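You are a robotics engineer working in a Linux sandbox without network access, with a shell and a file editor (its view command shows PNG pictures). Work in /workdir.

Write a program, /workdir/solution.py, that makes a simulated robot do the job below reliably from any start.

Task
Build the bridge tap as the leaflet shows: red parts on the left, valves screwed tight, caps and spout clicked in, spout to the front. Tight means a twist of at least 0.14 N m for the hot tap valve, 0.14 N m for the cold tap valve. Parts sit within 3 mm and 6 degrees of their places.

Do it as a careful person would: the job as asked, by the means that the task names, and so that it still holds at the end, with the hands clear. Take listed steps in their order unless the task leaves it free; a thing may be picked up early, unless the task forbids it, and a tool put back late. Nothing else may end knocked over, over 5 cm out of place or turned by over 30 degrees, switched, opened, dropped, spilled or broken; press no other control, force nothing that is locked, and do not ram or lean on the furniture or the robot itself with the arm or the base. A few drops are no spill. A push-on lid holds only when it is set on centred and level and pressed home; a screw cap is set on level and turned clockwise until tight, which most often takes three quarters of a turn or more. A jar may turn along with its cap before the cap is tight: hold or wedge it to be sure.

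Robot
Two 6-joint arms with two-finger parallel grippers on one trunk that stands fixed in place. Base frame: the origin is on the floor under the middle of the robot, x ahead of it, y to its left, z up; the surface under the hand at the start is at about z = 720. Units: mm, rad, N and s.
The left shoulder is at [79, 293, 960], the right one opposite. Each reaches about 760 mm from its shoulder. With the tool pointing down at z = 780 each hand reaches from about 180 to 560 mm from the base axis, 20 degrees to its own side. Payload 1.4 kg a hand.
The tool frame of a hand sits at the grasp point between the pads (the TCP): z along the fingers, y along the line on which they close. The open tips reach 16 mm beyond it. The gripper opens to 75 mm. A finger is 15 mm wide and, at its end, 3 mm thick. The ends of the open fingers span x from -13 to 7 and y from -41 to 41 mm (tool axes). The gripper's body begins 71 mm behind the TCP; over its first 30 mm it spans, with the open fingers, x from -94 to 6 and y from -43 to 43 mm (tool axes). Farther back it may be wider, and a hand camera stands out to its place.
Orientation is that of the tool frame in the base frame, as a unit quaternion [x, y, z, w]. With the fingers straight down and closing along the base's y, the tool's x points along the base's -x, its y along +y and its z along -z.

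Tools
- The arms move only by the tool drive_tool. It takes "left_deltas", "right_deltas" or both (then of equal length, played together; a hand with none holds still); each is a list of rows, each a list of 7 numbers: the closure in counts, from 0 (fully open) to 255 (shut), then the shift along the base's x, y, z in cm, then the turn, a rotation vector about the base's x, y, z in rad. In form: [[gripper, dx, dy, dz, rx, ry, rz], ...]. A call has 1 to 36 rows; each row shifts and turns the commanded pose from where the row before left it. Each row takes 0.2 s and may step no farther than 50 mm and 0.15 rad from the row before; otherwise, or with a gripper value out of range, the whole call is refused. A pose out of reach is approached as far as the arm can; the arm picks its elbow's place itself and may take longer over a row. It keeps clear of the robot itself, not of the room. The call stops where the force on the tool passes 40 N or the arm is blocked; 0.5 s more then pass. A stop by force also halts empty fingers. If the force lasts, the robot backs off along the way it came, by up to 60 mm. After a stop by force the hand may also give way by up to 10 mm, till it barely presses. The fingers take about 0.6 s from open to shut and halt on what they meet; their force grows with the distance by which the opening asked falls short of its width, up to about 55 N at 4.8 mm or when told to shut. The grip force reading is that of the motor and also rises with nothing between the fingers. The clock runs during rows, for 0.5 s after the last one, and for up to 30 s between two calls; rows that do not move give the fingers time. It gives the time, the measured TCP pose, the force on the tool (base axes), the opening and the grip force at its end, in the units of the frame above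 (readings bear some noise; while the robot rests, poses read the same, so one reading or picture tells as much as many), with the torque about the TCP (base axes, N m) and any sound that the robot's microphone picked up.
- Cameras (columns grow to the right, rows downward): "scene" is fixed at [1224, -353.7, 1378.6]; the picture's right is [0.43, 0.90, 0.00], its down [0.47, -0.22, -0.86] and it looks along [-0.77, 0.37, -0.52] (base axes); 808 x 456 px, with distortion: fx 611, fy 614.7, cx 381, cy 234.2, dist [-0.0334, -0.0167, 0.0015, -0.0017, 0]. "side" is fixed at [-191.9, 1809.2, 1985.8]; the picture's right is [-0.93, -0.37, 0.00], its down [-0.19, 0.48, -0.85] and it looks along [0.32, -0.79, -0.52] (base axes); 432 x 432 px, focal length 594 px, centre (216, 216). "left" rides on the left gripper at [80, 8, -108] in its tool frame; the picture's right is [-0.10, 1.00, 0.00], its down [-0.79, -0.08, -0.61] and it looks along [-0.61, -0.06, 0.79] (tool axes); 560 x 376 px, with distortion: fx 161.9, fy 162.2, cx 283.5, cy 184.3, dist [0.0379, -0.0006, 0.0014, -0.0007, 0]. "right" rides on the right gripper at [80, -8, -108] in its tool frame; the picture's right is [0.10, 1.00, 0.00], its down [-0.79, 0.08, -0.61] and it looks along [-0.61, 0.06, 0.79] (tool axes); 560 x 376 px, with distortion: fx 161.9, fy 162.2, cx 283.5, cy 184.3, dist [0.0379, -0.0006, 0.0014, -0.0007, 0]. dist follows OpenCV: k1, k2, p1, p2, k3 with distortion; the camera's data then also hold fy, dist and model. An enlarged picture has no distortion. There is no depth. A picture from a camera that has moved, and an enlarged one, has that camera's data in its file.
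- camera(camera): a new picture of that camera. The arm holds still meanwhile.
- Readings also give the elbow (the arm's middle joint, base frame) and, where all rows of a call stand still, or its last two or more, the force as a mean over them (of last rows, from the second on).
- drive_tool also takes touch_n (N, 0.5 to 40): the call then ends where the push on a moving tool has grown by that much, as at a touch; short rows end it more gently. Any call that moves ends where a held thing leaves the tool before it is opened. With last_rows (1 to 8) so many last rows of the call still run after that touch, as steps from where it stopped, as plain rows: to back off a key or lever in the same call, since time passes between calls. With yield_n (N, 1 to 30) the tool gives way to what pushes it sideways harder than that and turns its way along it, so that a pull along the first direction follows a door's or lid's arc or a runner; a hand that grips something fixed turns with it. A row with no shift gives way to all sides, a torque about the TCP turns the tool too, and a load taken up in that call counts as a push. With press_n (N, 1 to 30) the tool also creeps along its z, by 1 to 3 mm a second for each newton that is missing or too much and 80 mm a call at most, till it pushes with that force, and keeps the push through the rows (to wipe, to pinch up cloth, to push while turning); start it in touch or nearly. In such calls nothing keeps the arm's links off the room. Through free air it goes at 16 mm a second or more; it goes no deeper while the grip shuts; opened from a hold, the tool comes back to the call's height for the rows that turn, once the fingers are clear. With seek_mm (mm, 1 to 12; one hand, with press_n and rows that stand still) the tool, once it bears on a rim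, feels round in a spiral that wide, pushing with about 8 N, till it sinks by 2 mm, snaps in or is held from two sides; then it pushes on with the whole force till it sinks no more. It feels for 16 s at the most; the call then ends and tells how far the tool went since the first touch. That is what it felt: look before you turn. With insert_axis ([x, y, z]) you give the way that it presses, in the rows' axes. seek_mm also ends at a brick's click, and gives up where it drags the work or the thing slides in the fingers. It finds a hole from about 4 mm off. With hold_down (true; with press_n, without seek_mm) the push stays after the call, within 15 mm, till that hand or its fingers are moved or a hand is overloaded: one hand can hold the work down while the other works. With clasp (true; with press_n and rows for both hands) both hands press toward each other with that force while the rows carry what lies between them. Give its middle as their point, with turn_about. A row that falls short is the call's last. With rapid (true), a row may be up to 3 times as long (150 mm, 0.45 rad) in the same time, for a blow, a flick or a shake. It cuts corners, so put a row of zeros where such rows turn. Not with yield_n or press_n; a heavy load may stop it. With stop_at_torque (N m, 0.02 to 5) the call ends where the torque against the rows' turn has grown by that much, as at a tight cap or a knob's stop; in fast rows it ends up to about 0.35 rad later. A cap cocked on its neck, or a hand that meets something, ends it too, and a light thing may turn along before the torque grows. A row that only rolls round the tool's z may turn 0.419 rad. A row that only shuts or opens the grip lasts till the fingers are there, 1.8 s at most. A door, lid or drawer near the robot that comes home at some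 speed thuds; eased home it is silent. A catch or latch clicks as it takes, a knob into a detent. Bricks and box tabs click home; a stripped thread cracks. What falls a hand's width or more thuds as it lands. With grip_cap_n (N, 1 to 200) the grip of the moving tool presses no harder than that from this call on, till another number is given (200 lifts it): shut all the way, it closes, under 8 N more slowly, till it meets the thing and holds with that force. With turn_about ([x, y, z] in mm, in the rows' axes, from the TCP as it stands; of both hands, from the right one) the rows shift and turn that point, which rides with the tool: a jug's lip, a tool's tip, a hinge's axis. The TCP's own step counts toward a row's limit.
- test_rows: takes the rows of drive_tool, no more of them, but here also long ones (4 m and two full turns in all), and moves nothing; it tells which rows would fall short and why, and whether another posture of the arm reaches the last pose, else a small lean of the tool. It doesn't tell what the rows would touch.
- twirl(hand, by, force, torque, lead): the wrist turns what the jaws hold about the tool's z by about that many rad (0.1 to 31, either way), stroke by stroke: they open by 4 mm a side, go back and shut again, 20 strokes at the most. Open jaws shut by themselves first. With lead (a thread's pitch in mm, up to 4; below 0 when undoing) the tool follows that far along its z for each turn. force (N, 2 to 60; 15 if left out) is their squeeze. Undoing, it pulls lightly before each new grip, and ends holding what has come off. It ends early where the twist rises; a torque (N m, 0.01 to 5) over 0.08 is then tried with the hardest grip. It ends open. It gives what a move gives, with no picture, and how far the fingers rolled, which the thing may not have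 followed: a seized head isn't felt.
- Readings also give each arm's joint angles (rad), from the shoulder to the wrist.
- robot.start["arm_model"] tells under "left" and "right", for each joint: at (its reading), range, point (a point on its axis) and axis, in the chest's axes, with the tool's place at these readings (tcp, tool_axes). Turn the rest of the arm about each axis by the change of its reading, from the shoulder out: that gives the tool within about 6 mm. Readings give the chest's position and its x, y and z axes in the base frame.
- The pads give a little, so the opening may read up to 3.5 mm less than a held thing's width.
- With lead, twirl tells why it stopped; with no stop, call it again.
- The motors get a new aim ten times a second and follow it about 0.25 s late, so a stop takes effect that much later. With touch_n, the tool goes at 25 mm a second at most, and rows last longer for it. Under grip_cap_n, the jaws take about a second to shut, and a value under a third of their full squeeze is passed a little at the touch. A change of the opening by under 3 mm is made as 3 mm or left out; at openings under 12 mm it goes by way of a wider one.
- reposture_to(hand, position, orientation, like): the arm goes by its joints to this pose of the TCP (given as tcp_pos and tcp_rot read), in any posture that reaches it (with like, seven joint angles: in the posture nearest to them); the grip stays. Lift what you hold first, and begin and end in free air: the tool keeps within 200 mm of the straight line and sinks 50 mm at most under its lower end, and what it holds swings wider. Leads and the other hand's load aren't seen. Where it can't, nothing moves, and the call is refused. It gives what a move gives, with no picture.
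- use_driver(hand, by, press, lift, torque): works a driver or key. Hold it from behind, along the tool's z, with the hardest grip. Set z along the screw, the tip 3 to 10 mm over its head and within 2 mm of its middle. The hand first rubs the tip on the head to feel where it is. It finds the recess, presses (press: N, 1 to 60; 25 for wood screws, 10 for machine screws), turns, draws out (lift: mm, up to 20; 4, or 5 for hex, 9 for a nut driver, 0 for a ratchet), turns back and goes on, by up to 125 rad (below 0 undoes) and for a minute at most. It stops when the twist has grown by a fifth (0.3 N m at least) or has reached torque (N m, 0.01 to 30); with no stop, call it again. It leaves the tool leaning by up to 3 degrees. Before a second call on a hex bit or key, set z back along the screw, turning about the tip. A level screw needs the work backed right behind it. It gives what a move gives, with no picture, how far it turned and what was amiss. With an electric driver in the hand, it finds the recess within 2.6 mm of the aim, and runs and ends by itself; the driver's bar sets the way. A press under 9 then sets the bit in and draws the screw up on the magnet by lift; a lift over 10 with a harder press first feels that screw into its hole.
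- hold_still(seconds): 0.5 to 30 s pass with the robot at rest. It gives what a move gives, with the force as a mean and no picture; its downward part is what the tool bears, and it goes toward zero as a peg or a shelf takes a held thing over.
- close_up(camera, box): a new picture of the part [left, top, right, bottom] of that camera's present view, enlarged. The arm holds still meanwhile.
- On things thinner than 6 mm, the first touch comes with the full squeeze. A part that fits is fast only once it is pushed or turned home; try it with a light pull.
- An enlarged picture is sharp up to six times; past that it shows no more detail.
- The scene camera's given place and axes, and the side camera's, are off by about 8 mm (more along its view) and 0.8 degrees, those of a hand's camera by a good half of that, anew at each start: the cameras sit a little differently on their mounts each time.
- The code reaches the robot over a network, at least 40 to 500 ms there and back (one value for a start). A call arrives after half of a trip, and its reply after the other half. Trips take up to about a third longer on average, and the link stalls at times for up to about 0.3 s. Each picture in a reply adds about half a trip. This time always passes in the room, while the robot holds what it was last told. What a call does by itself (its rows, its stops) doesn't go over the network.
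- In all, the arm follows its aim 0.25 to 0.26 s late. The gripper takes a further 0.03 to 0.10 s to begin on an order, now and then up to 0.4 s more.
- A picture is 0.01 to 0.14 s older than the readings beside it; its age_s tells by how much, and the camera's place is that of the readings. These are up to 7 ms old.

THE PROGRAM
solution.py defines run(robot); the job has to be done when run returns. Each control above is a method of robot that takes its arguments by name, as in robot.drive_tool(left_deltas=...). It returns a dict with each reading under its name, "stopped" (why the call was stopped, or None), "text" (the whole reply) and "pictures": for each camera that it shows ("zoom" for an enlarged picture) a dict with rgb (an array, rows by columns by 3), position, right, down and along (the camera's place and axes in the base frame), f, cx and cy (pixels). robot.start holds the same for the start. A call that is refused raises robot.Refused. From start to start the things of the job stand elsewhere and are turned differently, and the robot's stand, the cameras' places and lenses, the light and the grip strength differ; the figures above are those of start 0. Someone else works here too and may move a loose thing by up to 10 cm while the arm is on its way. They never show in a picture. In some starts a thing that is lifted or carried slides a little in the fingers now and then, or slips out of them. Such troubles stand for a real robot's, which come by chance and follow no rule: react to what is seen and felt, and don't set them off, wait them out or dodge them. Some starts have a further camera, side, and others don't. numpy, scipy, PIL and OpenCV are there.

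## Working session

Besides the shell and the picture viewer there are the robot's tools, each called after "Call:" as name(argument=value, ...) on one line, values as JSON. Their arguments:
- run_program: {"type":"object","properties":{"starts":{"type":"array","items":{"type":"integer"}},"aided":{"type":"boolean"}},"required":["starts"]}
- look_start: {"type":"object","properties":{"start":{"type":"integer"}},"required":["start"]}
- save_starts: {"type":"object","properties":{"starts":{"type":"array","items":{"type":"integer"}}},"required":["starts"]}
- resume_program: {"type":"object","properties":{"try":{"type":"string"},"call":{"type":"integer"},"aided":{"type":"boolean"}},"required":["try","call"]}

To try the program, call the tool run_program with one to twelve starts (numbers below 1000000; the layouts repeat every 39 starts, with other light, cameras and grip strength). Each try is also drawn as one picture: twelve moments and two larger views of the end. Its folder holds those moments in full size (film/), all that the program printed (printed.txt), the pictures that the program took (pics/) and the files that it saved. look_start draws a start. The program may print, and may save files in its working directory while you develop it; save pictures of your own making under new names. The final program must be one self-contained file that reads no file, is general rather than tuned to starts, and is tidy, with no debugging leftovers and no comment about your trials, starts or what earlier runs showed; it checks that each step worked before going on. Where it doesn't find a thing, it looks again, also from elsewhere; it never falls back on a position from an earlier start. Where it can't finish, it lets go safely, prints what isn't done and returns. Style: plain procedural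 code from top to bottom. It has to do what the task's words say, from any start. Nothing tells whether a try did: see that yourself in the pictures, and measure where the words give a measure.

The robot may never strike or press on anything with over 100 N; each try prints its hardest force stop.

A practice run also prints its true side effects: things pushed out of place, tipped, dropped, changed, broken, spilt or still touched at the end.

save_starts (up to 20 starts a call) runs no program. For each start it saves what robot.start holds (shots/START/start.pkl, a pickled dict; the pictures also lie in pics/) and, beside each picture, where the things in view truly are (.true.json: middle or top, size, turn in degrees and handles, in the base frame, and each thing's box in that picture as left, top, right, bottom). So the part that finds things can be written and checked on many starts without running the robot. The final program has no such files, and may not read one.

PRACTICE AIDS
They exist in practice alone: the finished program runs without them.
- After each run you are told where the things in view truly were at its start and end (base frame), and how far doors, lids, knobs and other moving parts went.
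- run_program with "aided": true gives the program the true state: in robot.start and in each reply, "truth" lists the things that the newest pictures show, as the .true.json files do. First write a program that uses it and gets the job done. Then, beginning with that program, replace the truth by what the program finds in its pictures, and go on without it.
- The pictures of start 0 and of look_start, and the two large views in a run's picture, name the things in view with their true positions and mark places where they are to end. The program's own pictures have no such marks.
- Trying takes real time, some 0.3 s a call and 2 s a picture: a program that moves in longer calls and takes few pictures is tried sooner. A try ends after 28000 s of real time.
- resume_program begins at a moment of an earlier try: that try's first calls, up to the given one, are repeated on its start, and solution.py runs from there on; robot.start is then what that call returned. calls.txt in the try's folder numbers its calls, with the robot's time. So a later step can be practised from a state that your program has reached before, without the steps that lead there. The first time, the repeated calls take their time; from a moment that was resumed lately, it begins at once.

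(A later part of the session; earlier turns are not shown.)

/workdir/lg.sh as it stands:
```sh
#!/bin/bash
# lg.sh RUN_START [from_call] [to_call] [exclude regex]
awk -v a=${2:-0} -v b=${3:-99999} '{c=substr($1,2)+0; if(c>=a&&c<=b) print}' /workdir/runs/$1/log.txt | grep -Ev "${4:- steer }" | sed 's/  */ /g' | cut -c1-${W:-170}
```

Call:
run_program(starts=[50,22,23,28,33,34,38,37,26,31,8,24], aided=true)

```text
start 50: the program ran to its end; ended at 1359 s after 695 calls; force stops 0; side effects: none; picture: runs/041_start50/film.png
truly, at the start (base frame, mm): deck flange middle [458.0, 67.0, 744.0], turned 175.0 degrees; deck flange middle [402.0, 427.0, 744.0], turned -139.0 degrees; bridge body middle [318.0, 41.0, 769.0], turned 135.0 degrees; valve shroud middle [603.0, -140.0, 750.0], turned -26.0 degrees; cross handle middle [495.0, -95.0, 746.0], turned -90.0 degrees; valve shroud middle [325.0, -147.0, 732.0], turned -26.0 degrees; cross handle middle [456.0, -218.0, 746.0], turned 128.0 degrees; spout bush middle [410.0, 262.0, 755.0], turned -29.0 degrees; hot tap valve middle [655.0, -85.0, 774.0], turned -90.0 degrees; hot index cap middle [401.0, -91.0, 744.0], turned 85.0 degrees; cold tap valve middle [655.0, -150.0, 774.0], turned -90.0 degrees; cold index cap middle [420.0, -145.0, 744.0], turned -90.0 degrees; swan neck spout middle [611.0, 387.0, 760.0], turned 110.0 degrees; oak tap deck middle [560.0, 110.0, 770.0], turned -90.0 degrees; tap kit board middle [540.0, 110.0, 740.0], turned -90.0 degrees
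truly, at the end (base frame, mm): deck flange middle [561.0, 20.0, 774.0], turned 175.0 degrees; deck flange middle [560.0, 200.0, 774.0], turned -172.0 degrees; bridge body middle [560.0, 110.0, 819.0], turned -90.0 degrees; valve shroud middle [561.0, 20.0, 862.0], turned -8.0 degrees; cross handle middle [560.0, 200.0, 882.0], turned -90.0 degrees; valve shroud middle [560.0, 200.0, 862.0], turned 24.0 degrees; cross handle middle [560.0, 21.0, 882.0], turned -179.0 degrees; spout bush middle [560.0, 110.0, 850.0], turned -45.0 degrees; hot tap valve middle [560.0, 200.0, 864.0], turned -76.0 degrees; hot index cap middle [560.0, 200.0, 897.0], turned 116.0 degrees; cold tap valve middle [560.0, 20.0, 864.0], turned -77.0 degrees; cold index cap middle [560.0, 20.0, 897.0], turned -75.0 degrees; swan neck spout middle [501.0, 109.0, 951.0], turned -88.0 degrees
The tap is built.

start 22: the program ran to its end; ended at 1349 s after 670 calls; force stops 0; side effects: none; picture: runs/041_start22/film.png
truly, at the start (base frame, mm): deck flange middle [386.0, 274.0, 744.0], turned -44.0 degrees; deck flange middle [385.0, 427.0, 744.0], turned 7.0 degrees; bridge body middle [327.0, -5.0, 769.0], turned -41.0 degrees; valve shroud middle [575.0, -135.0, 750.0], turned -90.0 degrees; cross handle middle [504.0, -136.0, 746.0], turned -72.0 degrees; valve shroud middle [354.0, -212.0, 740.0], turned -89.0 degrees; cross handle middle [492.0, -255.0, 746.0], turned -23.0 degrees; spout bush middle [447.0, 125.0, 755.0], turned 58.0 degrees; hot tap valve middle [655.0, -135.0, 774.0], turned -90.0 degrees; hot index cap middle [420.0, -135.0, 744.0], turned -90.0 degrees; cold tap valve middle [655.0, -200.0, 774.0], turned -90.0 degrees; cold index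 cap middle [420.0, -195.0, 744.0], turned -90.0 degrees; swan neck spout middle [611.0, 337.0, 760.0], turned 110.0 degrees; oak tap deck middle [560.0, 60.0, 770.0], turned -90.0 degrees; tap kit board middle [540.0, 60.0, 740.0], turned -90.0 degrees
truly, at the end (base frame, mm): deck flange middle [560.0, -30.0, 774.0], turned -76.0 degrees; deck flange middle [560.0, 150.0, 774.0], turned -38.0 degrees; bridge body middle [560.0, 60.0, 819.0], turned -90.0 degrees; valve shroud middle [559.0, -30.0, 862.0], turned -71.0 degrees; cross handle middle [560.0, 150.0, 882.0], turned -93.0 degrees; valve shroud middle [560.0, 150.0, 862.0], turned 4.0 degrees; cross handle middle [559.0, -30.0, 882.0], turned 0.0 degrees; spout bush middle [559.0, 60.0, 850.0], turned 60.0 degrees; hot tap valve middle [560.0, 150.0, 864.0], turned -73.0 degrees; hot index cap middle [560.0, 150.0, 897.0], turned -47.0 degrees; cold tap valve middle [560.0, -30.0, 864.0], turned -74.0 degrees; cold index cap middle [560.0, -30.0, 897.0], turned -73.0 degrees; swan neck spout middle [500.0, 62.0, 950.0], turned -92.0 degrees
The tap is built.

start 23: the program ran to its end; ended at 1298 s after 650 calls; force stops 0; side effects: none; picture: runs/041_start23/film.png
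truly, at the start (base frame, mm): deck flange middle [403.0, -9.0, 744.0], turned -121.0 degrees; deck flange middle [339.0, 274.0, 726.0], turned 161.0 degrees; bridge body middle [345.0, -113.0, 769.0], turned -168.0 degrees; valve shroud middle [511.0, -251.0, 750.0], turned -142.0 degrees; cross handle middle [323.0, -290.0, 728.0], turned -66.0 degrees; valve shroud middle [596.0, -287.0, 750.0], turned -10.0 degrees; cross handle middle [472.0, -351.0, 746.0], turned 30.0 degrees; spout bush middle [433.0, 177.0, 755.0], turned 127.0 degrees; hot tap valve middle [655.0, -235.0, 774.0], turned -90.0 degrees; hot index cap middle [420.0, -235.0, 744.0], turned -90.0 degrees; cold tap valve middle [655.0, -300.0, 774.0], turned -90.0 degrees; cold index cap middle [402.0, -290.0, 744.0], turned -179.0 degrees; swan neck spout middle [611.0, 237.0, 760.0], turned 111.0 degrees; oak tap deck middle [560.0, -40.0, 770.0], turned -90.0 degrees; tap kit board middle [540.0, -40.0, 740.0], turned -90.0 degrees
truly, at the end (base frame, mm): deck flange middle [560.0, -130.0, 774.0], turned -120.0 degrees; deck flange middle [559.0, 49.0, 774.0], turned 144.0 degrees; bridge body middle [559.0, -40.0, 819.0], turned -90.0 degrees; valve shroud middle [559.0, 49.0, 862.0], turned -111.0 degrees; cross handle middle [323.0, -290.0, 728.0], turned -66.0 degrees; valve shroud middle [559.0, -130.0, 862.0], turned 4.0 degrees; cross handle middle [559.0, 50.0, 882.0], turned 91.0 degrees; spout bush middle [433.0, 177.0, 755.0], turned 127.0 degrees; hot tap valve middle [560.0, 50.0, 864.0], turned -70.0 degrees; hot index cap middle [420.0, -235.0, 744.0], turned -90.0 degrees; cold tap valve middle [559.0, -130.0, 864.0], turned -74.0 degrees; cold index cap middle [402.0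, -290.0, 744.0], turned -179.0 degrees; swan neck spout middle [611.0, 237.0, 760.0], turned 112.0 degrees
Not done: the hot handle is not seated, the cold handle is not seated, the hot cap is not seated, the cold cap is not seated, the bush is not seated, the spout is not seated.

start 28: the program ran to its end; ended at 1342 s after 643 calls; force stops 0; side effects: none; picture: runs/041_start28/film.png
truly, at the start (base frame, mm): deck flange middle [472.0, 201.0, 744.0], turned 74.0 degrees; deck flange middle [360.0, 280.0, 737.0], turned -61.0 degrees; bridge body middle [346.0, 80.0, 769.0], turned -173.0 degrees; valve shroud middle [331.0, -150.0, 732.0], turned -130.0 degrees; cross handle middle [447.0, -146.0, 746.0], turned -19.0 degrees; valve shroud middle [526.0, -315.0, 750.0], turned 72.0 degrees; cross handle middle [425.0, -391.0, 746.0], turned -13.0 degrees; spout bush middle [345.0, -60.0, 737.0], turned -168.0 degrees; hot tap valve middle [655.0, -235.0, 774.0], turned -90.0 degrees; hot index cap middle [420.0, -235.0, 744.0], turned -90.0 degrees; cold tap valve middle [655.0, -300.0, 774.0], turned -90.0 degrees; cold index cap middle [420.0, -295.0, 744.0], turned -90.0 degrees; swan neck spout middle [611.0, 237.0, 760.0], turned 111.0 degrees; oak tap deck middle [560.0, -40.0, 770.0], turned -90.0 degrees; tap kit board middle [540.0, -40.0, 740.0], turned -90.0 degrees
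truly, at the end (base frame, mm): deck flange middle [560.0, 49.0, 774.0], turned 56.0 degrees; deck flange middle [559.0, -131.0, 774.0], turned -108.0 degrees; bridge body middle [560.0, -40.0, 819.0], turned -90.0 degrees; valve shroud middle [560.0, 50.0, 862.0], turned -102.0 degrees; cross handle middle [560.0, 49.0, 882.0], turned 0.0 degrees; valve shroud middle [559.0, -130.0, 862.0], turned 85.0 degrees; cross handle middle [560.0, -130.0, 882.0], turned 0.0 degrees; spout bush middle [560.0, -40.0, 849.0], turned 173.0 degrees; hot tap valve middle [560.0, 50.0, 864.0], turned -75.0 degrees; hot index cap middle [560.0, 50.0, 897.0], turned -79.0 degrees; cold tap valve middle [560.0, -130.0, 864.0], turned -72.0 degrees; cold index cap middle [560.0, -130.0, 897.0], turned -77.0 degrees; swan neck spout middle [501.0, -37.0, 950.0], turned -93.0 degrees
The tap is built.

start 33: the program ran to its end; ended at 1417 s after 726 calls; force stops 0; side effects: none; picture: runs/041_start33/film.png
truly, at the start (base frame, mm): deck flange middle [429.0, 211.0, 744.0], turned 87.0 degrees; deck flange middle [434.0, 430.0, 744.0], turned 141.0 degrees; bridge body middle [343.0, 34.0, 769.0], turned 5.0 degrees; valve shroud middle [611.0, -183.0, 750.0], turned -179.0 degrees; cross handle middle [441.0, -65.0, 746.0], turned -24.0 degrees; valve shroud middle [352.0, -132.0, 732.0], turned -135.0 degrees; cross handle middle [460.0, -293.0, 746.0], turned 10.0 degrees; spout bush middle [360.0, 218.0, 737.0], turned 14.0 degrees; hot tap valve middle [655.0, -135.0, 774.0], turned -90.0 degrees; hot index cap middle [420.0, -135.0, 744.0], turned -90.0 degrees; cold tap valve middle [655.0, -200.0, 774.0], turned -90.0 degrees; cold index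 cap middle [434.0, -179.0, 744.0], turned -10.0 degrees; swan neck spout middle [611.0, 337.0, 760.0], turned 111.0 degrees; oak tap deck middle [560.0, 60.0, 770.0], turned -90.0 degrees; tap kit board middle [540.0, 60.0, 740.0], turned -90.0 degrees
truly, at the end (base frame, mm): deck flange middle [560.0, -30.0, 774.0], turned 88.0 degrees; deck flange middle [560.0, 150.0, 774.0], turned 111.0 degrees; bridge body middle [561.0, 60.0, 819.0], turned -90.0 degrees; valve shroud middle [560.0, -30.0, 862.0], turned -165.0 degrees; cross handle middle [561.0, 150.0, 882.0], turned 0.0 degrees; valve shroud middle [561.0, 151.0, 862.0], turned -120.0 degrees; cross handle middle [560.0, -30.0, 882.0], turned 89.0 degrees; spout bush middle [560.0, 60.0, 850.0], turned 1.0 degrees; hot tap valve middle [561.0, 150.0, 864.0], turned -60.0 degrees; hot index cap middle [561.0, 150.0, 897.0], turned -60.0 degrees; cold tap valve middle [560.0, -30.0, 864.0], turned -73.0 degrees; cold index cap middle [560.0, -30.0, 897.0], turned 5.0 degrees; swan neck spout middle [502.0, 60.0, 950.0], turned -89.0 degrees
The tap is built.

start 34: the program ran to its end; ended at 1334 s after 658 calls; force stops 0; side effects: none; picture: runs/041_start34/film.png
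truly, at the start (base frame, mm): deck flange middle [370.0, 234.0, 742.0], turned 135.0 degrees; deck flange middle [369.0, 349.0, 741.0], turned 173.0 degrees; bridge body middle [344.0, 44.0, 769.0], turned 42.0 degrees; valve shroud middle [341.0, -89.0, 732.0], turned 178.0 degrees; cross handle middle [331.0, -219.0, 728.0], turned -107.0 degrees; valve shroud middle [575.0, -255.0, 750.0], turned -90.0 degrees; cross handle middle [406.0, -326.0, 746.0], turned 61.0 degrees; spout bush middle [462.0, -90.0, 755.0], turned -30.0 degrees; hot tap valve middle [655.0, -185.0, 774.0], turned -90.0 degrees; hot index cap middle [420.0, -185.0, 744.0], turned -90.0 degrees; cold tap valve middle [655.0, -250.0, 774.0], turned -90.0 degrees; cold index cap middle [420.0, -245.0, 744.0], turned -90.0 degrees; swan neck spout middle [611.0, 287.0, 760.0], turned 111.0 degrees; oak tap deck middle [560.0, 10.0, 770.0], turned -90.0 degrees; tap kit board middle [540.0, 10.0, 740.0], turned -90.0 degrees
truly, at the end (base frame, mm): deck flange middle [560.0, -81.0, 774.0], turned 49.0 degrees; deck flange middle [560.0, 100.0, 774.0], turned 38.0 degrees; bridge body middle [561.0, 10.0, 819.0], turned -90.0 degrees; valve shroud middle [561.0, 100.0, 862.0], turned -153.0 degrees; cross handle middle [561.0, 99.0, 882.0], turned -91.0 degrees; valve shroud middle [559.0, -80.0, 862.0], turned -60.0 degrees; cross handle middle [560.0, -80.0, 882.0], turned 89.0 degrees; spout bush middle [560.0, 10.0, 849.0], turned -15.0 degrees; hot tap valve middle [561.0, 100.0, 864.0], turned -60.0 degrees; hot index cap middle [561.0, 100.0, 897.0], turned -46.0 degrees; cold tap valve middle [560.0, -80.0, 864.0], turned -74.0 degrees; cold index cap middle [560.0, -80.0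, 897.0], turned -76.0 degrees; swan neck spout middle [502.0, 13.0, 950.0], turned -93.0 degrees
The tap is built.

start 38: the program ran to its end; ended at 1516 s after 675 calls; force stops 0; side effects: none; picture: runs/041_start38/film.png
truly, at the start (base frame, mm): deck flange middle [489.0, 180.0, 744.0], turned -79.0 degrees; deck flange middle [428.0, 290.0, 744.0], turned -156.0 degrees; bridge body middle [348.0, -144.0, 769.0], turned -14.0 degrees; valve shroud middle [572.0, -346.0, 750.0], turned 74.0 degrees; cross handle middle [327.0, -254.0, 728.0], turned 65.0 degrees; valve shroud middle [482.0, -372.0, 750.0], turned -114.0 degrees; cross handle middle [398.0, -412.0, 746.0], turned -30.0 degrees; spout bush middle [354.0, 88.0, 737.0], turned -93.0 degrees; hot tap valve middle [655.0, -285.0, 774.0], turned -90.0 degrees; hot index cap middle [430.0, -274.0, 744.0], turned 176.0 degrees; cold tap valve middle [655.0, -350.0, 774.0], turned -90.0 degrees; cold index cap middle [420.0, -345.0, 744.0], turned -90.0 degrees; swan neck spout middle [611.0, 187.0, 760.0], turned 111.0 degrees; oak tap deck middle [560.0, -90.0, 770.0], turned -90.0 degrees; tap kit board middle [540.0, -90.0, 740.0], turned -90.0 degrees
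truly, at the end (base frame, mm): deck flange middle [560.0, -180.0, 774.0], turned -123.0 degrees; deck flange middle [560.0, 1.0, 774.0], turned 172.0 degrees; bridge body middle [561.0, -90.0, 819.0], turned -90.0 degrees; valve shroud middle [561.0, 0.0, 862.0], turned 105.0 degrees; cross handle middle [562.0, 0.0, 882.0], turned 90.0 degrees; valve shroud middle [560.0, -180.0, 862.0], turned -97.0 degrees; cross handle middle [560.0, -180.0, 882.0], turned -1.0 degrees; spout bush middle [561.0, -90.0, 849.0], turned -123.0 degrees; hot tap valve middle [561.0, 0.0, 864.0], turned -60.0 degrees; hot index cap middle [561.0, 0.0, 897.0], turned -152.0 degrees; cold tap valve middle [560.0, -180.0, 864.0], turned -83.0 degrees; cold index cap middle [560.0, -180.0, 897.0], turned -73.0 degrees; swan neck spout middle [502.0, -88.0, 950.0], turned -92.0 degrees
The tap is built.

start 37: the program ran to its end; ended at 1608 s after 803 calls; force stops 0; side effects: none; picture: runs/041_start37/film.png
truly, at the start (base frame, mm): deck flange middle [440.0, 120.0, 744.0], turned 175.0 degrees; deck flange middle [452.0, 236.0, 744.0], turned 11.0 degrees; bridge body middle [388.0, -21.0, 769.0], turned 139.0 degrees; valve shroud middle [394.0, -226.0, 732.0], turned -32.0 degrees; cross handle middle [631.0, -352.0, 746.0], turned -38.0 degrees; valve shroud middle [405.0, -335.0, 740.0], turned -18.0 degrees; cross handle middle [514.0, -450.0, 746.0], turned -145.0 degrees; spout bush middle [505.0, 146.0, 755.0], turned 148.0 degrees; hot tap valve middle [705.0, -285.0, 774.0], turned -90.0 degrees; hot index cap middle [470.0, -285.0, 744.0], turned -90.0 degrees; cold tap valve middle [705.0, -350.0, 774.0], turned -90.0 degrees; cold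 index cap middle [486.0, -326.0, 744.0], turned 11.0 degrees; swan neck spout middle [661.0, 187.0, 760.0], turned 110.0 degrees; oak tap deck middle [610.0, -90.0, 770.0], turned -90.0 degrees; tap kit board middle [590.0, -90.0, 740.0], turned -90.0 degrees
truly, at the end (base frame, mm): deck flange middle [610.0, -180.0, 774.0], turned 142.0 degrees; deck flange middle [610.0, 0.0, 774.0], turned -19.0 degrees; bridge body middle [610.0, -90.0, 819.0], turned -90.0 degrees; valve shroud middle [610.0, 0.0, 862.0], turned -17.0 degrees; cross handle middle [610.0, 0.0, 882.0], turned 0.0 degrees; valve shroud middle [610.0, -180.0, 862.0], turned -121.0 degrees; cross handle middle [610.0, -180.0, 882.0], turned -91.0 degrees; spout bush middle [610.0, -90.0, 850.0], turned 133.0 degrees; hot tap valve middle [610.0, 0.0, 864.0], turned -61.0 degrees; hot index cap middle [610.0, 0.0, 897.0], turned -62.0 degrees; cold tap valve middle [610.0, -180.0, 864.0], turned -75.0 degrees; cold index cap middle [610.0, -180.0, 897.0], turned 26.0 degrees; swan neck spout middle [551.0, -91.0, 950.0], turned -89.0 degrees
The tap is built.

start 26: the program ran to its end; ended at 1595 s after 761 calls; force stops 0; side effects: none; picture: runs/041_start26/film.png
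truly, at the start (base frame, mm): deck flange middle [425.0, 266.0, 726.0], turned 7.0 degrees; deck flange middle [557.0, 321.0, 744.0], turned -141.0 degrees; bridge body middle [389.0, 9.0, 738.0], turned -72.0 degrees; valve shroud middle [426.0, -142.0, 732.0], turned -156.0 degrees; cross handle middle [546.0, -86.0, 746.0], turned -102.0 degrees; valve shroud middle [454.0, -222.0, 732.0], turned -126.0 degrees; cross handle middle [523.0, -359.0, 746.0], turned 127.0 degrees; spout bush middle [493.0, 171.0, 755.0], turned -139.0 degrees; hot tap valve middle [755.0, -185.0, 774.0], turned -90.0 degrees; hot index cap middle [520.0, -185.0, 744.0], turned -90.0 degrees; cold tap valve middle [755.0, -250.0, 774.0], turned -90.0 degrees; cold index cap middle [520.0, -245.0, 744.0], turned -90.0 degrees; swan neck spout middle [711.0, 287.0, 760.0], turned 111.0 degrees; tap kit board middle [640.0, 10.0, 740.0], turned -90.0 degrees; oak tap deck middle [660.0, 10.0, 770.0], turned -90.0 degrees
truly, at the end (base frame, mm): deck flange middle [660.0, -80.0, 774.0], turned -24.0 degrees; deck flange middle [661.0, 100.0, 774.0], turned -163.0 degrees; bridge body middle [661.0, 10.0, 819.0], turned -90.0 degrees; valve shroud middle [661.0, 100.0, 862.0], turned -110.0 degrees; cross handle middle [661.0, 100.0, 882.0], turned -90.0 degrees; valve shroud middle [661.0, -80.0, 862.0], turned -125.0 degrees; cross handle middle [661.0, -80.0, 882.0], turned -179.0 degrees; spout bush middle [661.0, 10.0, 850.0], turned -136.0 degrees; hot tap valve middle [661.0, 100.0, 864.0], turned -74.0 degrees; hot index cap middle [661.0, 100.0, 897.0], turned -59.0 degrees; cold tap valve middle [661.0, -80.0, 864.0], turned -74.0 degrees; cold index cap middle [661.0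, -80.0, 897.0], turned -88.0 degrees; swan neck spout middle [602.0, 10.0, 950.0], turned -90.0 degrees
The tap is built.

start 31: the program ran to its end; ended at 1574 s after 713 calls; force stops 0; side effects: none; picture: runs/041_start31/film.png
truly, at the start (base frame, mm): deck flange middle [335.0, 187.0, 726.0], turned -127.0 degrees; deck flange middle [354.0, 296.0, 736.0], turned -164.0 degrees; bridge body middle [293.0, 46.0, 738.0], turned -116.0 degrees; valve shroud middle [492.0, -221.0, 750.0], turned 31.0 degrees; cross handle middle [341.0, -189.0, 728.0], turned -119.0 degrees; valve shroud middle [540.0, -306.0, 750.0], turned 149.0 degrees; cross handle middle [483.0, -393.0, 746.0], turned 159.0 degrees; spout bush middle [461.0, 58.0, 755.0], turned -87.0 degrees; hot tap valve middle [655.0, -235.0, 774.0], turned -90.0 degrees; hot index cap middle [437.0, -232.0, 744.0], turned 95.0 degrees; cold tap valve middle [655.0, -300.0, 774.0], turned -90.0 degrees; cold index cap middle [446.0, -305.0, 744.0], turned -2.0 degrees; swan neck spout middle [611.0, 237.0, 760.0], turned 111.0 degrees; oak tap deck middle [560.0, -40.0, 770.0], turned -90.0 degrees; tap kit board middle [540.0, -40.0, 740.0], turned -90.0 degrees
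truly, at the end (base frame, mm): deck flange middle [560.0, -130.0, 774.0], turned -173.0 degrees; deck flange middle [561.0, 50.0, 774.0], turned 120.0 degrees; bridge body middle [560.0, -39.0, 819.0], turned -90.0 degrees; valve shroud middle [560.0, 50.0, 862.0], turned 48.0 degrees; cross handle middle [560.0, 50.0, 882.0], turned -90.0 degrees; valve shroud middle [560.0, -129.0, 862.0], turned 165.0 degrees; cross handle middle [560.0, -129.0, 882.0], turned 179.0 degrees; spout bush middle [560.0, -40.0, 849.0], turned -104.0 degrees; hot tap valve middle [560.0, 51.0, 864.0], turned -60.0 degrees; hot index cap middle [560.0, 51.0, 897.0], turned 109.0 degrees; cold tap valve middle [560.0, -129.0, 864.0], turned -75.0 degrees; cold index cap middle [560.0, -129.0, 897.0], turned 11.0 degrees; swan neck spout middle [501.0, -40.0, 950.0], turned -90.0 degrees
The tap is built.

start 8: the program ran to its end; ended at 1682 s after 790 calls; force stops 3, the hardest at 42 N; side effects: none; picture: runs/041_start8/film.png
truly, at the start (base frame, mm): deck flange middle [432.0, 131.0, 744.0], turned 59.0 degrees; deck flange middle [431.0, 342.0, 744.0], turned -146.0 degrees; bridge body middle [373.0, -60.0, 769.0], turned -1.0 degrees; valve shroud middle [355.0, -1.0, 732.0], turned 129.0 degrees; cross handle middle [368.0, -129.0, 743.0], turned 95.0 degrees; valve shroud middle [318.0, -208.0, 732.0], turned 159.0 degrees; cross handle middle [439.0, -362.0, 746.0], turned 162.0 degrees; spout bush middle [321.0, 129.0, 737.0], turned -170.0 degrees; hot tap valve middle [655.0, -185.0, 774.0], turned -90.0 degrees; hot index cap middle [433.0, -197.0, 744.0], turned -68.0 degrees; cold tap valve middle [655.0, -250.0, 774.0], turned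 -90.0 degrees; cold index cap middle [422.0, -261.0, 744.0], turned 93.0 degrees; swan neck spout middle [611.0, 287.0, 760.0], turned 111.0 degrees; oak tap deck middle [560.0, 10.0, 770.0], turned -90.0 degrees; tap kit board middle [540.0, 10.0, 740.0], turned -90.0 degrees
truly, at the end (base frame, mm): deck flange middle [560.0, -80.0, 774.0], turned 44.0 degrees; deck flange middle [560.0, 100.0, 774.0], turned -176.0 degrees; bridge body middle [561.0, 10.0, 819.0], turned -90.0 degrees; valve shroud middle [562.0, 100.0, 862.0], turned 112.0 degrees; cross handle middle [561.0, 100.0, 882.0], turned 180.0 degrees; valve shroud middle [560.0, -79.0, 862.0], turned 84.0 degrees; cross handle middle [560.0, -80.0, 882.0], turned 179.0 degrees; spout bush middle [561.0, 10.0, 850.0], turned 161.0 degrees; hot tap valve middle [561.0, 100.0, 864.0], turned -76.0 degrees; hot index cap middle [561.0, 100.0, 897.0], turned -38.0 degrees; cold tap valve middle [560.0, -80.0, 864.0], turned -62.0 degrees; cold index cap middle [560.0, -80.0, 897.0], turned 123.0 degrees; swan neck spout middle [502.0, 14.0, 950.0], turned -93.0 degrees
The tap is built.

start 24: the program ran to its end; ended at 1670 s after 694 calls; force stops 0; side effects: none; picture: runs/041_start24/film.png
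truly, at the start (base frame, mm): deck flange middle [423.0, 299.0, 744.0], turned -3.0 degrees; deck flange middle [360.0, 405.0, 737.0], turned 68.0 degrees; bridge body middle [428.0, 60.0, 777.0], turned -90.0 degrees; valve shroud middle [606.0, -180.0, 750.0], turned -23.0 degrees; cross handle middle [349.0, -87.0, 734.0], turned -158.0 degrees; valve shroud middle [521.0, -144.0, 750.0], turned -14.0 degrees; cross handle middle [493.0, -319.0, 746.0], turned 44.0 degrees; spout bush middle [296.0, 118.0, 737.0], turned 70.0 degrees; hot tap valve middle [655.0, -135.0, 774.0], turned -90.0 degrees; hot index cap middle [438.0, -126.0, 744.0], turned 104.0 degrees; cold tap valve middle [655.0, -200.0, 774.0], turned -90.0 degrees; cold index cap middle [420.0, -195.0, 744.0], turned -90.0 degrees; swan neck spout middle [611.0, 337.0, 760.0], turned 110.0 degrees; oak tap deck middle [560.0, 60.0, 770.0], turned -90.0 degrees; tap kit board middle [540.0, 60.0, 740.0], turned -90.0 degrees
truly, at the end (base frame, mm): deck flange middle [561.0, 150.0, 774.0], turned -17.0 degrees; deck flange middle [560.0, -30.0, 774.0], turned -39.0 degrees; bridge body middle [561.0, 60.0, 819.0], turned -90.0 degrees; valve shroud middle [560.0, -30.0, 862.0], turned -6.0 degrees; cross handle middle [561.0, 150.0, 882.0], turned 180.0 degrees; valve shroud middle [561.0, 150.0, 862.0], turned 17.0 degrees; cross handle middle [560.0, -30.0, 882.0], turned 89.0 degrees; spout bush middle [561.0, 60.0, 850.0], turned 33.0 degrees; hot tap valve middle [562.0, 150.0, 864.0], turned -89.0 degrees; hot index cap middle [562.0, 150.0, 897.0], turned 136.0 degrees; cold tap valve middle [560.0, -30.0, 864.0], turned -74.0 degrees; cold index cap middle [560.0, -30.0, 897.0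], turned -76.0 degrees; swan neck spout middle [502.0, 62.0, 950.0], turned -92.0 degrees
The tap is built.
```

```bash
cd /workdir
for d in runs/041_start*; do echo -n "$d: "; awk '/MARK spout/{f=1} /MARK end/{f=0} f' $d/log.txt | grep -E " roll |MARK lined|press|heard" | sed -E 's/.*roll ([0-9.]+) by ([-0-9.]+) yaw ([-0-9.]+) next ([0-9.]+)/\2>\3/; s/.*MARK lined.*/L/; s/.*press.*/p/; s/.*heard.*/SNAP/' | tr '\n' ' '; awk '/MARK end/{f=1} f' $d/log.txt | grep -m1 seated | grep -oE "yaw.*"; done; W=150 ./lg.sh 041_start23 0 2000 "steer|travel" | awk '/MARK hot handle/{f=1} f' | cut -c1-170 | head -60
```

```text
runs/041_start22: 0.7>0.4 0.4>-0.1 -0.0>0.3 0.0>-0.2 L -0.0>-0.3 p -0.1>0.5 -0.6>-0.1 p 0.0>-0.3 p -0.0>-0.5 p SNAP yaw -1.8
runs/041_start23: runs/041_start24: 1.4>1.2 0.2>0.3 0.1>0.4 L -0.1>0.2 0.4>0.7 p 0.1>0.9 p 0.1>0.8 p SNAP yaw -1.4
runs/041_start26: -1.2>0.5 1.1>0.5 0.0>0.1 -0.0>-0.0 -0.1>0.0 L -0.4>-0.5 p 0.3>0.5 -0.1>0.3 p -0.0>-0.4 p 0.0>-0.7 p SNAP yaw -0.2
runs/041_start28: 1.0>1.0 0.0>-0.4 L -0.1>-0.6 p -0.3>-1.2 p -0.2>-1.3 -0.1>-1.3 p -0.1>-1.5 p -0.6>-2.1 p -0.7>-2.8 p SNAP yaw -3.1
runs/041_start31: 1.1>1.5 -0.4>-0.7 -0.4>-1.2 0.3>-1.1 0.1>-1.1 -0.2>-0.8 0.1>-1.2 0.1>-1.1 -0.1>-1.2 L -0.2>-1.4 -1.6>-2.0 p -0.0>-2.3 p -0.1>-2.7 p SNAP yaw 0.3
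runs/041_start33: 0.1>0.8 -0.1>-0.1 -0.2>-0.0 0.0>-0.3 L 0.0>-0.3 p 0.1>-0.1 -0.1>-0.2 p 0.2>-0.3 p 0.0>-0.5 p SNAP yaw 1.0
runs/041_start34: 0.7>0.9 -0.2>-0.9 0.1>-0.5 -0.1>-0.6 0.0>-0.5 L 0.1>-0.4 -0.2>-0.5 p 0.2>-0.7 p -0.3>-1.3 p -0.1>-1.8 p SNAP yaw -2.5
runs/041_start37: -0.7>0.5 -0.0>-0.3 0.0>0.9 -0.7>-0.5 0.2>0.3 L 0.5>0.8 p 0.4>1.1 0.0>1.3 p 0.1>1.1 p -0.3>0.5 p SNAP yaw 1.2
runs/041_start38: 1.1>1.3 -0.2>-0.3 0.0>-0.7 L 0.0>-0.6 -0.2>-0.5 p -0.1>-0.6 p -0.1>-0.7 p SNAP yaw -1.9
runs/041_start50: -1.6>-0.5 0.1>0.3 -2.5>-2.0 0.1>-0.8 -0.7>-1.4 1.1>0.4 0.2>0.1 -0.3>-0.2 1.1>1.0 L 0.3>1.3 -1.5>-1.8 p 0.5>-1.3 p SNAP SNAP SNAP yaw 1.9
runs/041_start8: 1.3>1.9 -0.6>-1.4 0.1>-0.8 0.2>-0.9 L 0.1>-0.8 p 0.0>-0.1 -1.0>-1.3 p -0.3>-1.8 p -0.0>-2.3 p SNAP yaw -3.0
[426 916] MARK hot handle cpu 91
[426 916] PLAN hot handle -0.97 right None 0 [1, 12] -0.39 -0.58 0 0
[427 922] TRUTH cross handle [ 558. -343. 746. 0.] y27
[428 922] #154 hot handle 0.09 [ 3.21 12.31 18.07]
[428 922] MARK hot handle cpu 91
[428 922] overlook right [np.float64(316.8994529631584), np.float64(-416.5644487315901), np.float64(960.7267255879894)] [ 256.9 -466.56 960.73] 0.17 1
[430 927] #155 scan [ 317. -417.]
[431 927] #156 spot [ 311. -303.]: handle 70 T0 [ 316. -296. 714.]
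[431 927] overlook right [np.float64(556.8994529631584), np.float64(-416.5644487315901), np.float64(960.7267255879894)] [ 436.9 -416.56 960.73] 0.51 1
[433 931] #157 scan [ 557. -417.]
[434 931] #158 spot [ 561. -349.]: handle 123 T0 [ 552. -352. 731.]
[434 931] SURVEY hot handle122:551,-351,739,T0 cold handle150:315,-290,723,T0 hot cap112:414,-237,735,T0 cold cap113:395,-292,735,T0 bush128:432,171,7
[434 931] PLAN hot handle -1.04 right None 0 [1, 12] -0.46 -0.58 0 0
[436 936] #159 hot handle 0.59 [-2.39 1.47 -1.6 ]
[436 936] paint hot handle 0.00 153
[438 938] #160 hot handle 0.52 [-0.44 0.26 -0.18]
[438 938] paint hot handle 0.00 157
[441 944] gripped hot handle 21.90 22.60
[444 952] #161 seat 0.53 [ 3.5 -1.2 1. ] held 0.47 [10.8 0. 21.2] at [-6.4 3. 40.8]
[444 952] line up 0 off [-7.5 2.08] 16.84 tilt [ 0.58 0.58 -0.44]
[451 962] #162 seat 0.55 [-1.6 0.7 0.6] held 0.48 [10.8 0. 21.3] at [ 2.7 0.4 30.7]
[451 962] line up 1 off [ 2.21 -0.11] 6.71 tilt [-0.43 0.86 -0.09]
[455 967] #163 seat 0.57 [ 0.1 -0.3 -0.1] held 0.46 [10.7 0. 21.3] at [ 0.7 1.6 29.9]
[455 967] line up 2 off [0.23 1.16] 5.93 tilt [-0.85 0.42 -0.22]
[458 970] #164 seat 0.57 [-0.4 0.5 -0.1] held 0.47 [11. -0. 21.] at [ 0.6 -0.3 29.4]
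[458 970] line up 3 off [ 0.18 -0.62] 5.36 tilt [-0.34 0.56 0.21]
[458 970] MARK lined hot handle cpu 96
[460 972] #165 seat 0.57 [-0.6 -0.4 -1.1] held 0.47 [10.9 -0. 21. ] at [ 1. 0.5 21.3]
[460 972] press 3 3 1
[461 978] TRUTH valve shroud [558. 49. 862. 1.] y-111 hot tap valve [559. 49. 864. 1.] y-70
[462 978] #166 seat 0.41 [-1.4 -0.1 1.4] held 0.40 [10.9 -0. 21. ] at [0.8 1.2 2.2]
[464 980] #167 seat 0.41 [-0.1 -0.9 -1.6] held 0.45 [11. -0.1 20.9] at [ 1.4 2.1 -1.2]
[465 981] TRUTH cross handle [559. 49. 882. 1.] y90
[468 985] #168 seated 0.36 0.11 off [ 0.3 0.2 -2.2] h 0.7 yaw 84.2
[468 985] MARK hot handle cpu 97
[468 985] PLAN hot handle -0.92 right None 0 [1, 12] -0.34 -0.58 0 0
[470 987] #169 hot handle 0.51 [ 0.86 -0.21 0.09]
[470 987] paint hot handle 0.00 145
[473 991] #170 hot handle 0.45 [-1.42 -0.2 0.14]
[473 991] paint hot handle 0.00 149
[475 995] gripped hot handle 21.90 22.60
[478 1000] #171 seat 0.54 [0. 0.4 1.3] held 0.49 [11.1 -0. 24.3] at [ 1.2 1.4 37.9]
[478 1000] line up 0 off [0.24 0.59] 13.93 tilt [ 0.39 0.99 -0.36]
[482 1005] #172 seat 0.57 [ 0.6 -0.7 0.5] held 0.47 [11. -0.1 24.5] at [-0.2 1.4 28.2]
[482 1005] line up 1 off [-0.51 1.12] 4.26 tilt [0.21 0.47 0.12]
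[486 1009] #173 seat 0.57 [-0.2 -0.1 -0.1] held 0.48 [10.9 -0.1 24.5] at [ 0.8 0.9 31.5]
[486 1009] line up 2 off [0.29 0.39] 7.45 tilt [-0.03 0.79 0.44]
[486 1009] MARK lined hot handle cpu 99
[488 1012] #174 seat 0.60 [-1. -0.3 -1.5] held 0.48 [10.9 -0. 24.5] at [ 0.4 0.8 21.2]
[488 1012] press 3 3 1
[490 1017] #175 seat 0.50 [-0.2 0.7 1.3] held 0.44 [11.2 -0.2 24.2] at [0.7 0.6 6.2]
[492 1019] #176 seat 0.41 [-0.2 -0. -1.7] held 0.47 [11.2 -0.1 24.1] at [ 1.1 0.9 -1. ]
[496 1024] #177 seated 0.40 0.42 off [ 0.4 0.1 -2.3] h 3.4 yaw 89.2
[496 1024] MARK hot handle cpu 100
[496 1024] PLAN hot handle -0.80 left None 0 [0, 11] -0.33 -0.47 0 0
[499 1035] #178 hot handle 0.53 [-1.17 -0.15 -3.23]
[499 1035] paint hot handle 0.00 147
[503 1040] #179 hot handle 0.45 [-0.52 0.32 -0.02]
[503 1040] paint hot handle 0.00 146
[507 1047] gripped hot handle 21.90 22.60
```

```bash
cd /workdir; ls; ls dev; wc -l dev/p_*.py; ls runs | tail -20; cp -r dev /tmp/dev_ctx9_start
```

```text
dev
final_037.py
lay.py
lg.sh
mont.py
pics
py
res.sh
runs
shots
solution.py
start0
truth_all.txt
__pycache__
b.py
base0.py
bias.py
bias2.py
build.py
c1.py
c2.py
c3.py
cal_fits.pkl
dbg.py
dims.json
dims.py
ed.py
exp_insert.py
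fake.py
final.py
fits_body.pkl
fits_bush.pkl
fits_cap.pkl
fits_deck.pkl
fits_flange.pkl
fits_handle.pkl
fits_shroud.pkl
fits_spout.pkl
fits_valve.pkl
fk.py
head.txt
hooks.py
hv.py
kin.py
old
p_arm.py
p_find.py
p_fit.py
p_hold.py
p_main.py
p_math.py
p_parts.py
p_plan.py
p_see.py
p_solid.py
p_stage.py
p_start.py
p_work.py
plot.py
refine.py
shr.py
shr2.py
shr3.py
shr4.py
shr5.py
strk.py
stub.py
sv.py
t1.py
t2.py
t3.py
t4.py
trace_print.py
wrapper.py
   152 dev/p_arm.py
   260 dev/p_find.py
   117 dev/p_fit.py
   411 dev/p_hold.py
   166 dev/p_main.py
    87 dev/p_math.py
   130 dev/p_parts.py
   251 dev/p_plan.py
   132 dev/p_see.py
   179 dev/p_solid.py
   171 dev/p_stage.py
    84 dev/p_start.py
   115 dev/p_work.py
  2255 total
037_start5
037_start7
037_start9
038_start50
038_start51
038_start56
039_start50
040_start50
041_start22
041_start23
041_start24
041_start26
041_start28
041_start31
041_start33
041_start34
041_start37
041_start38
041_start50
041_start8
```

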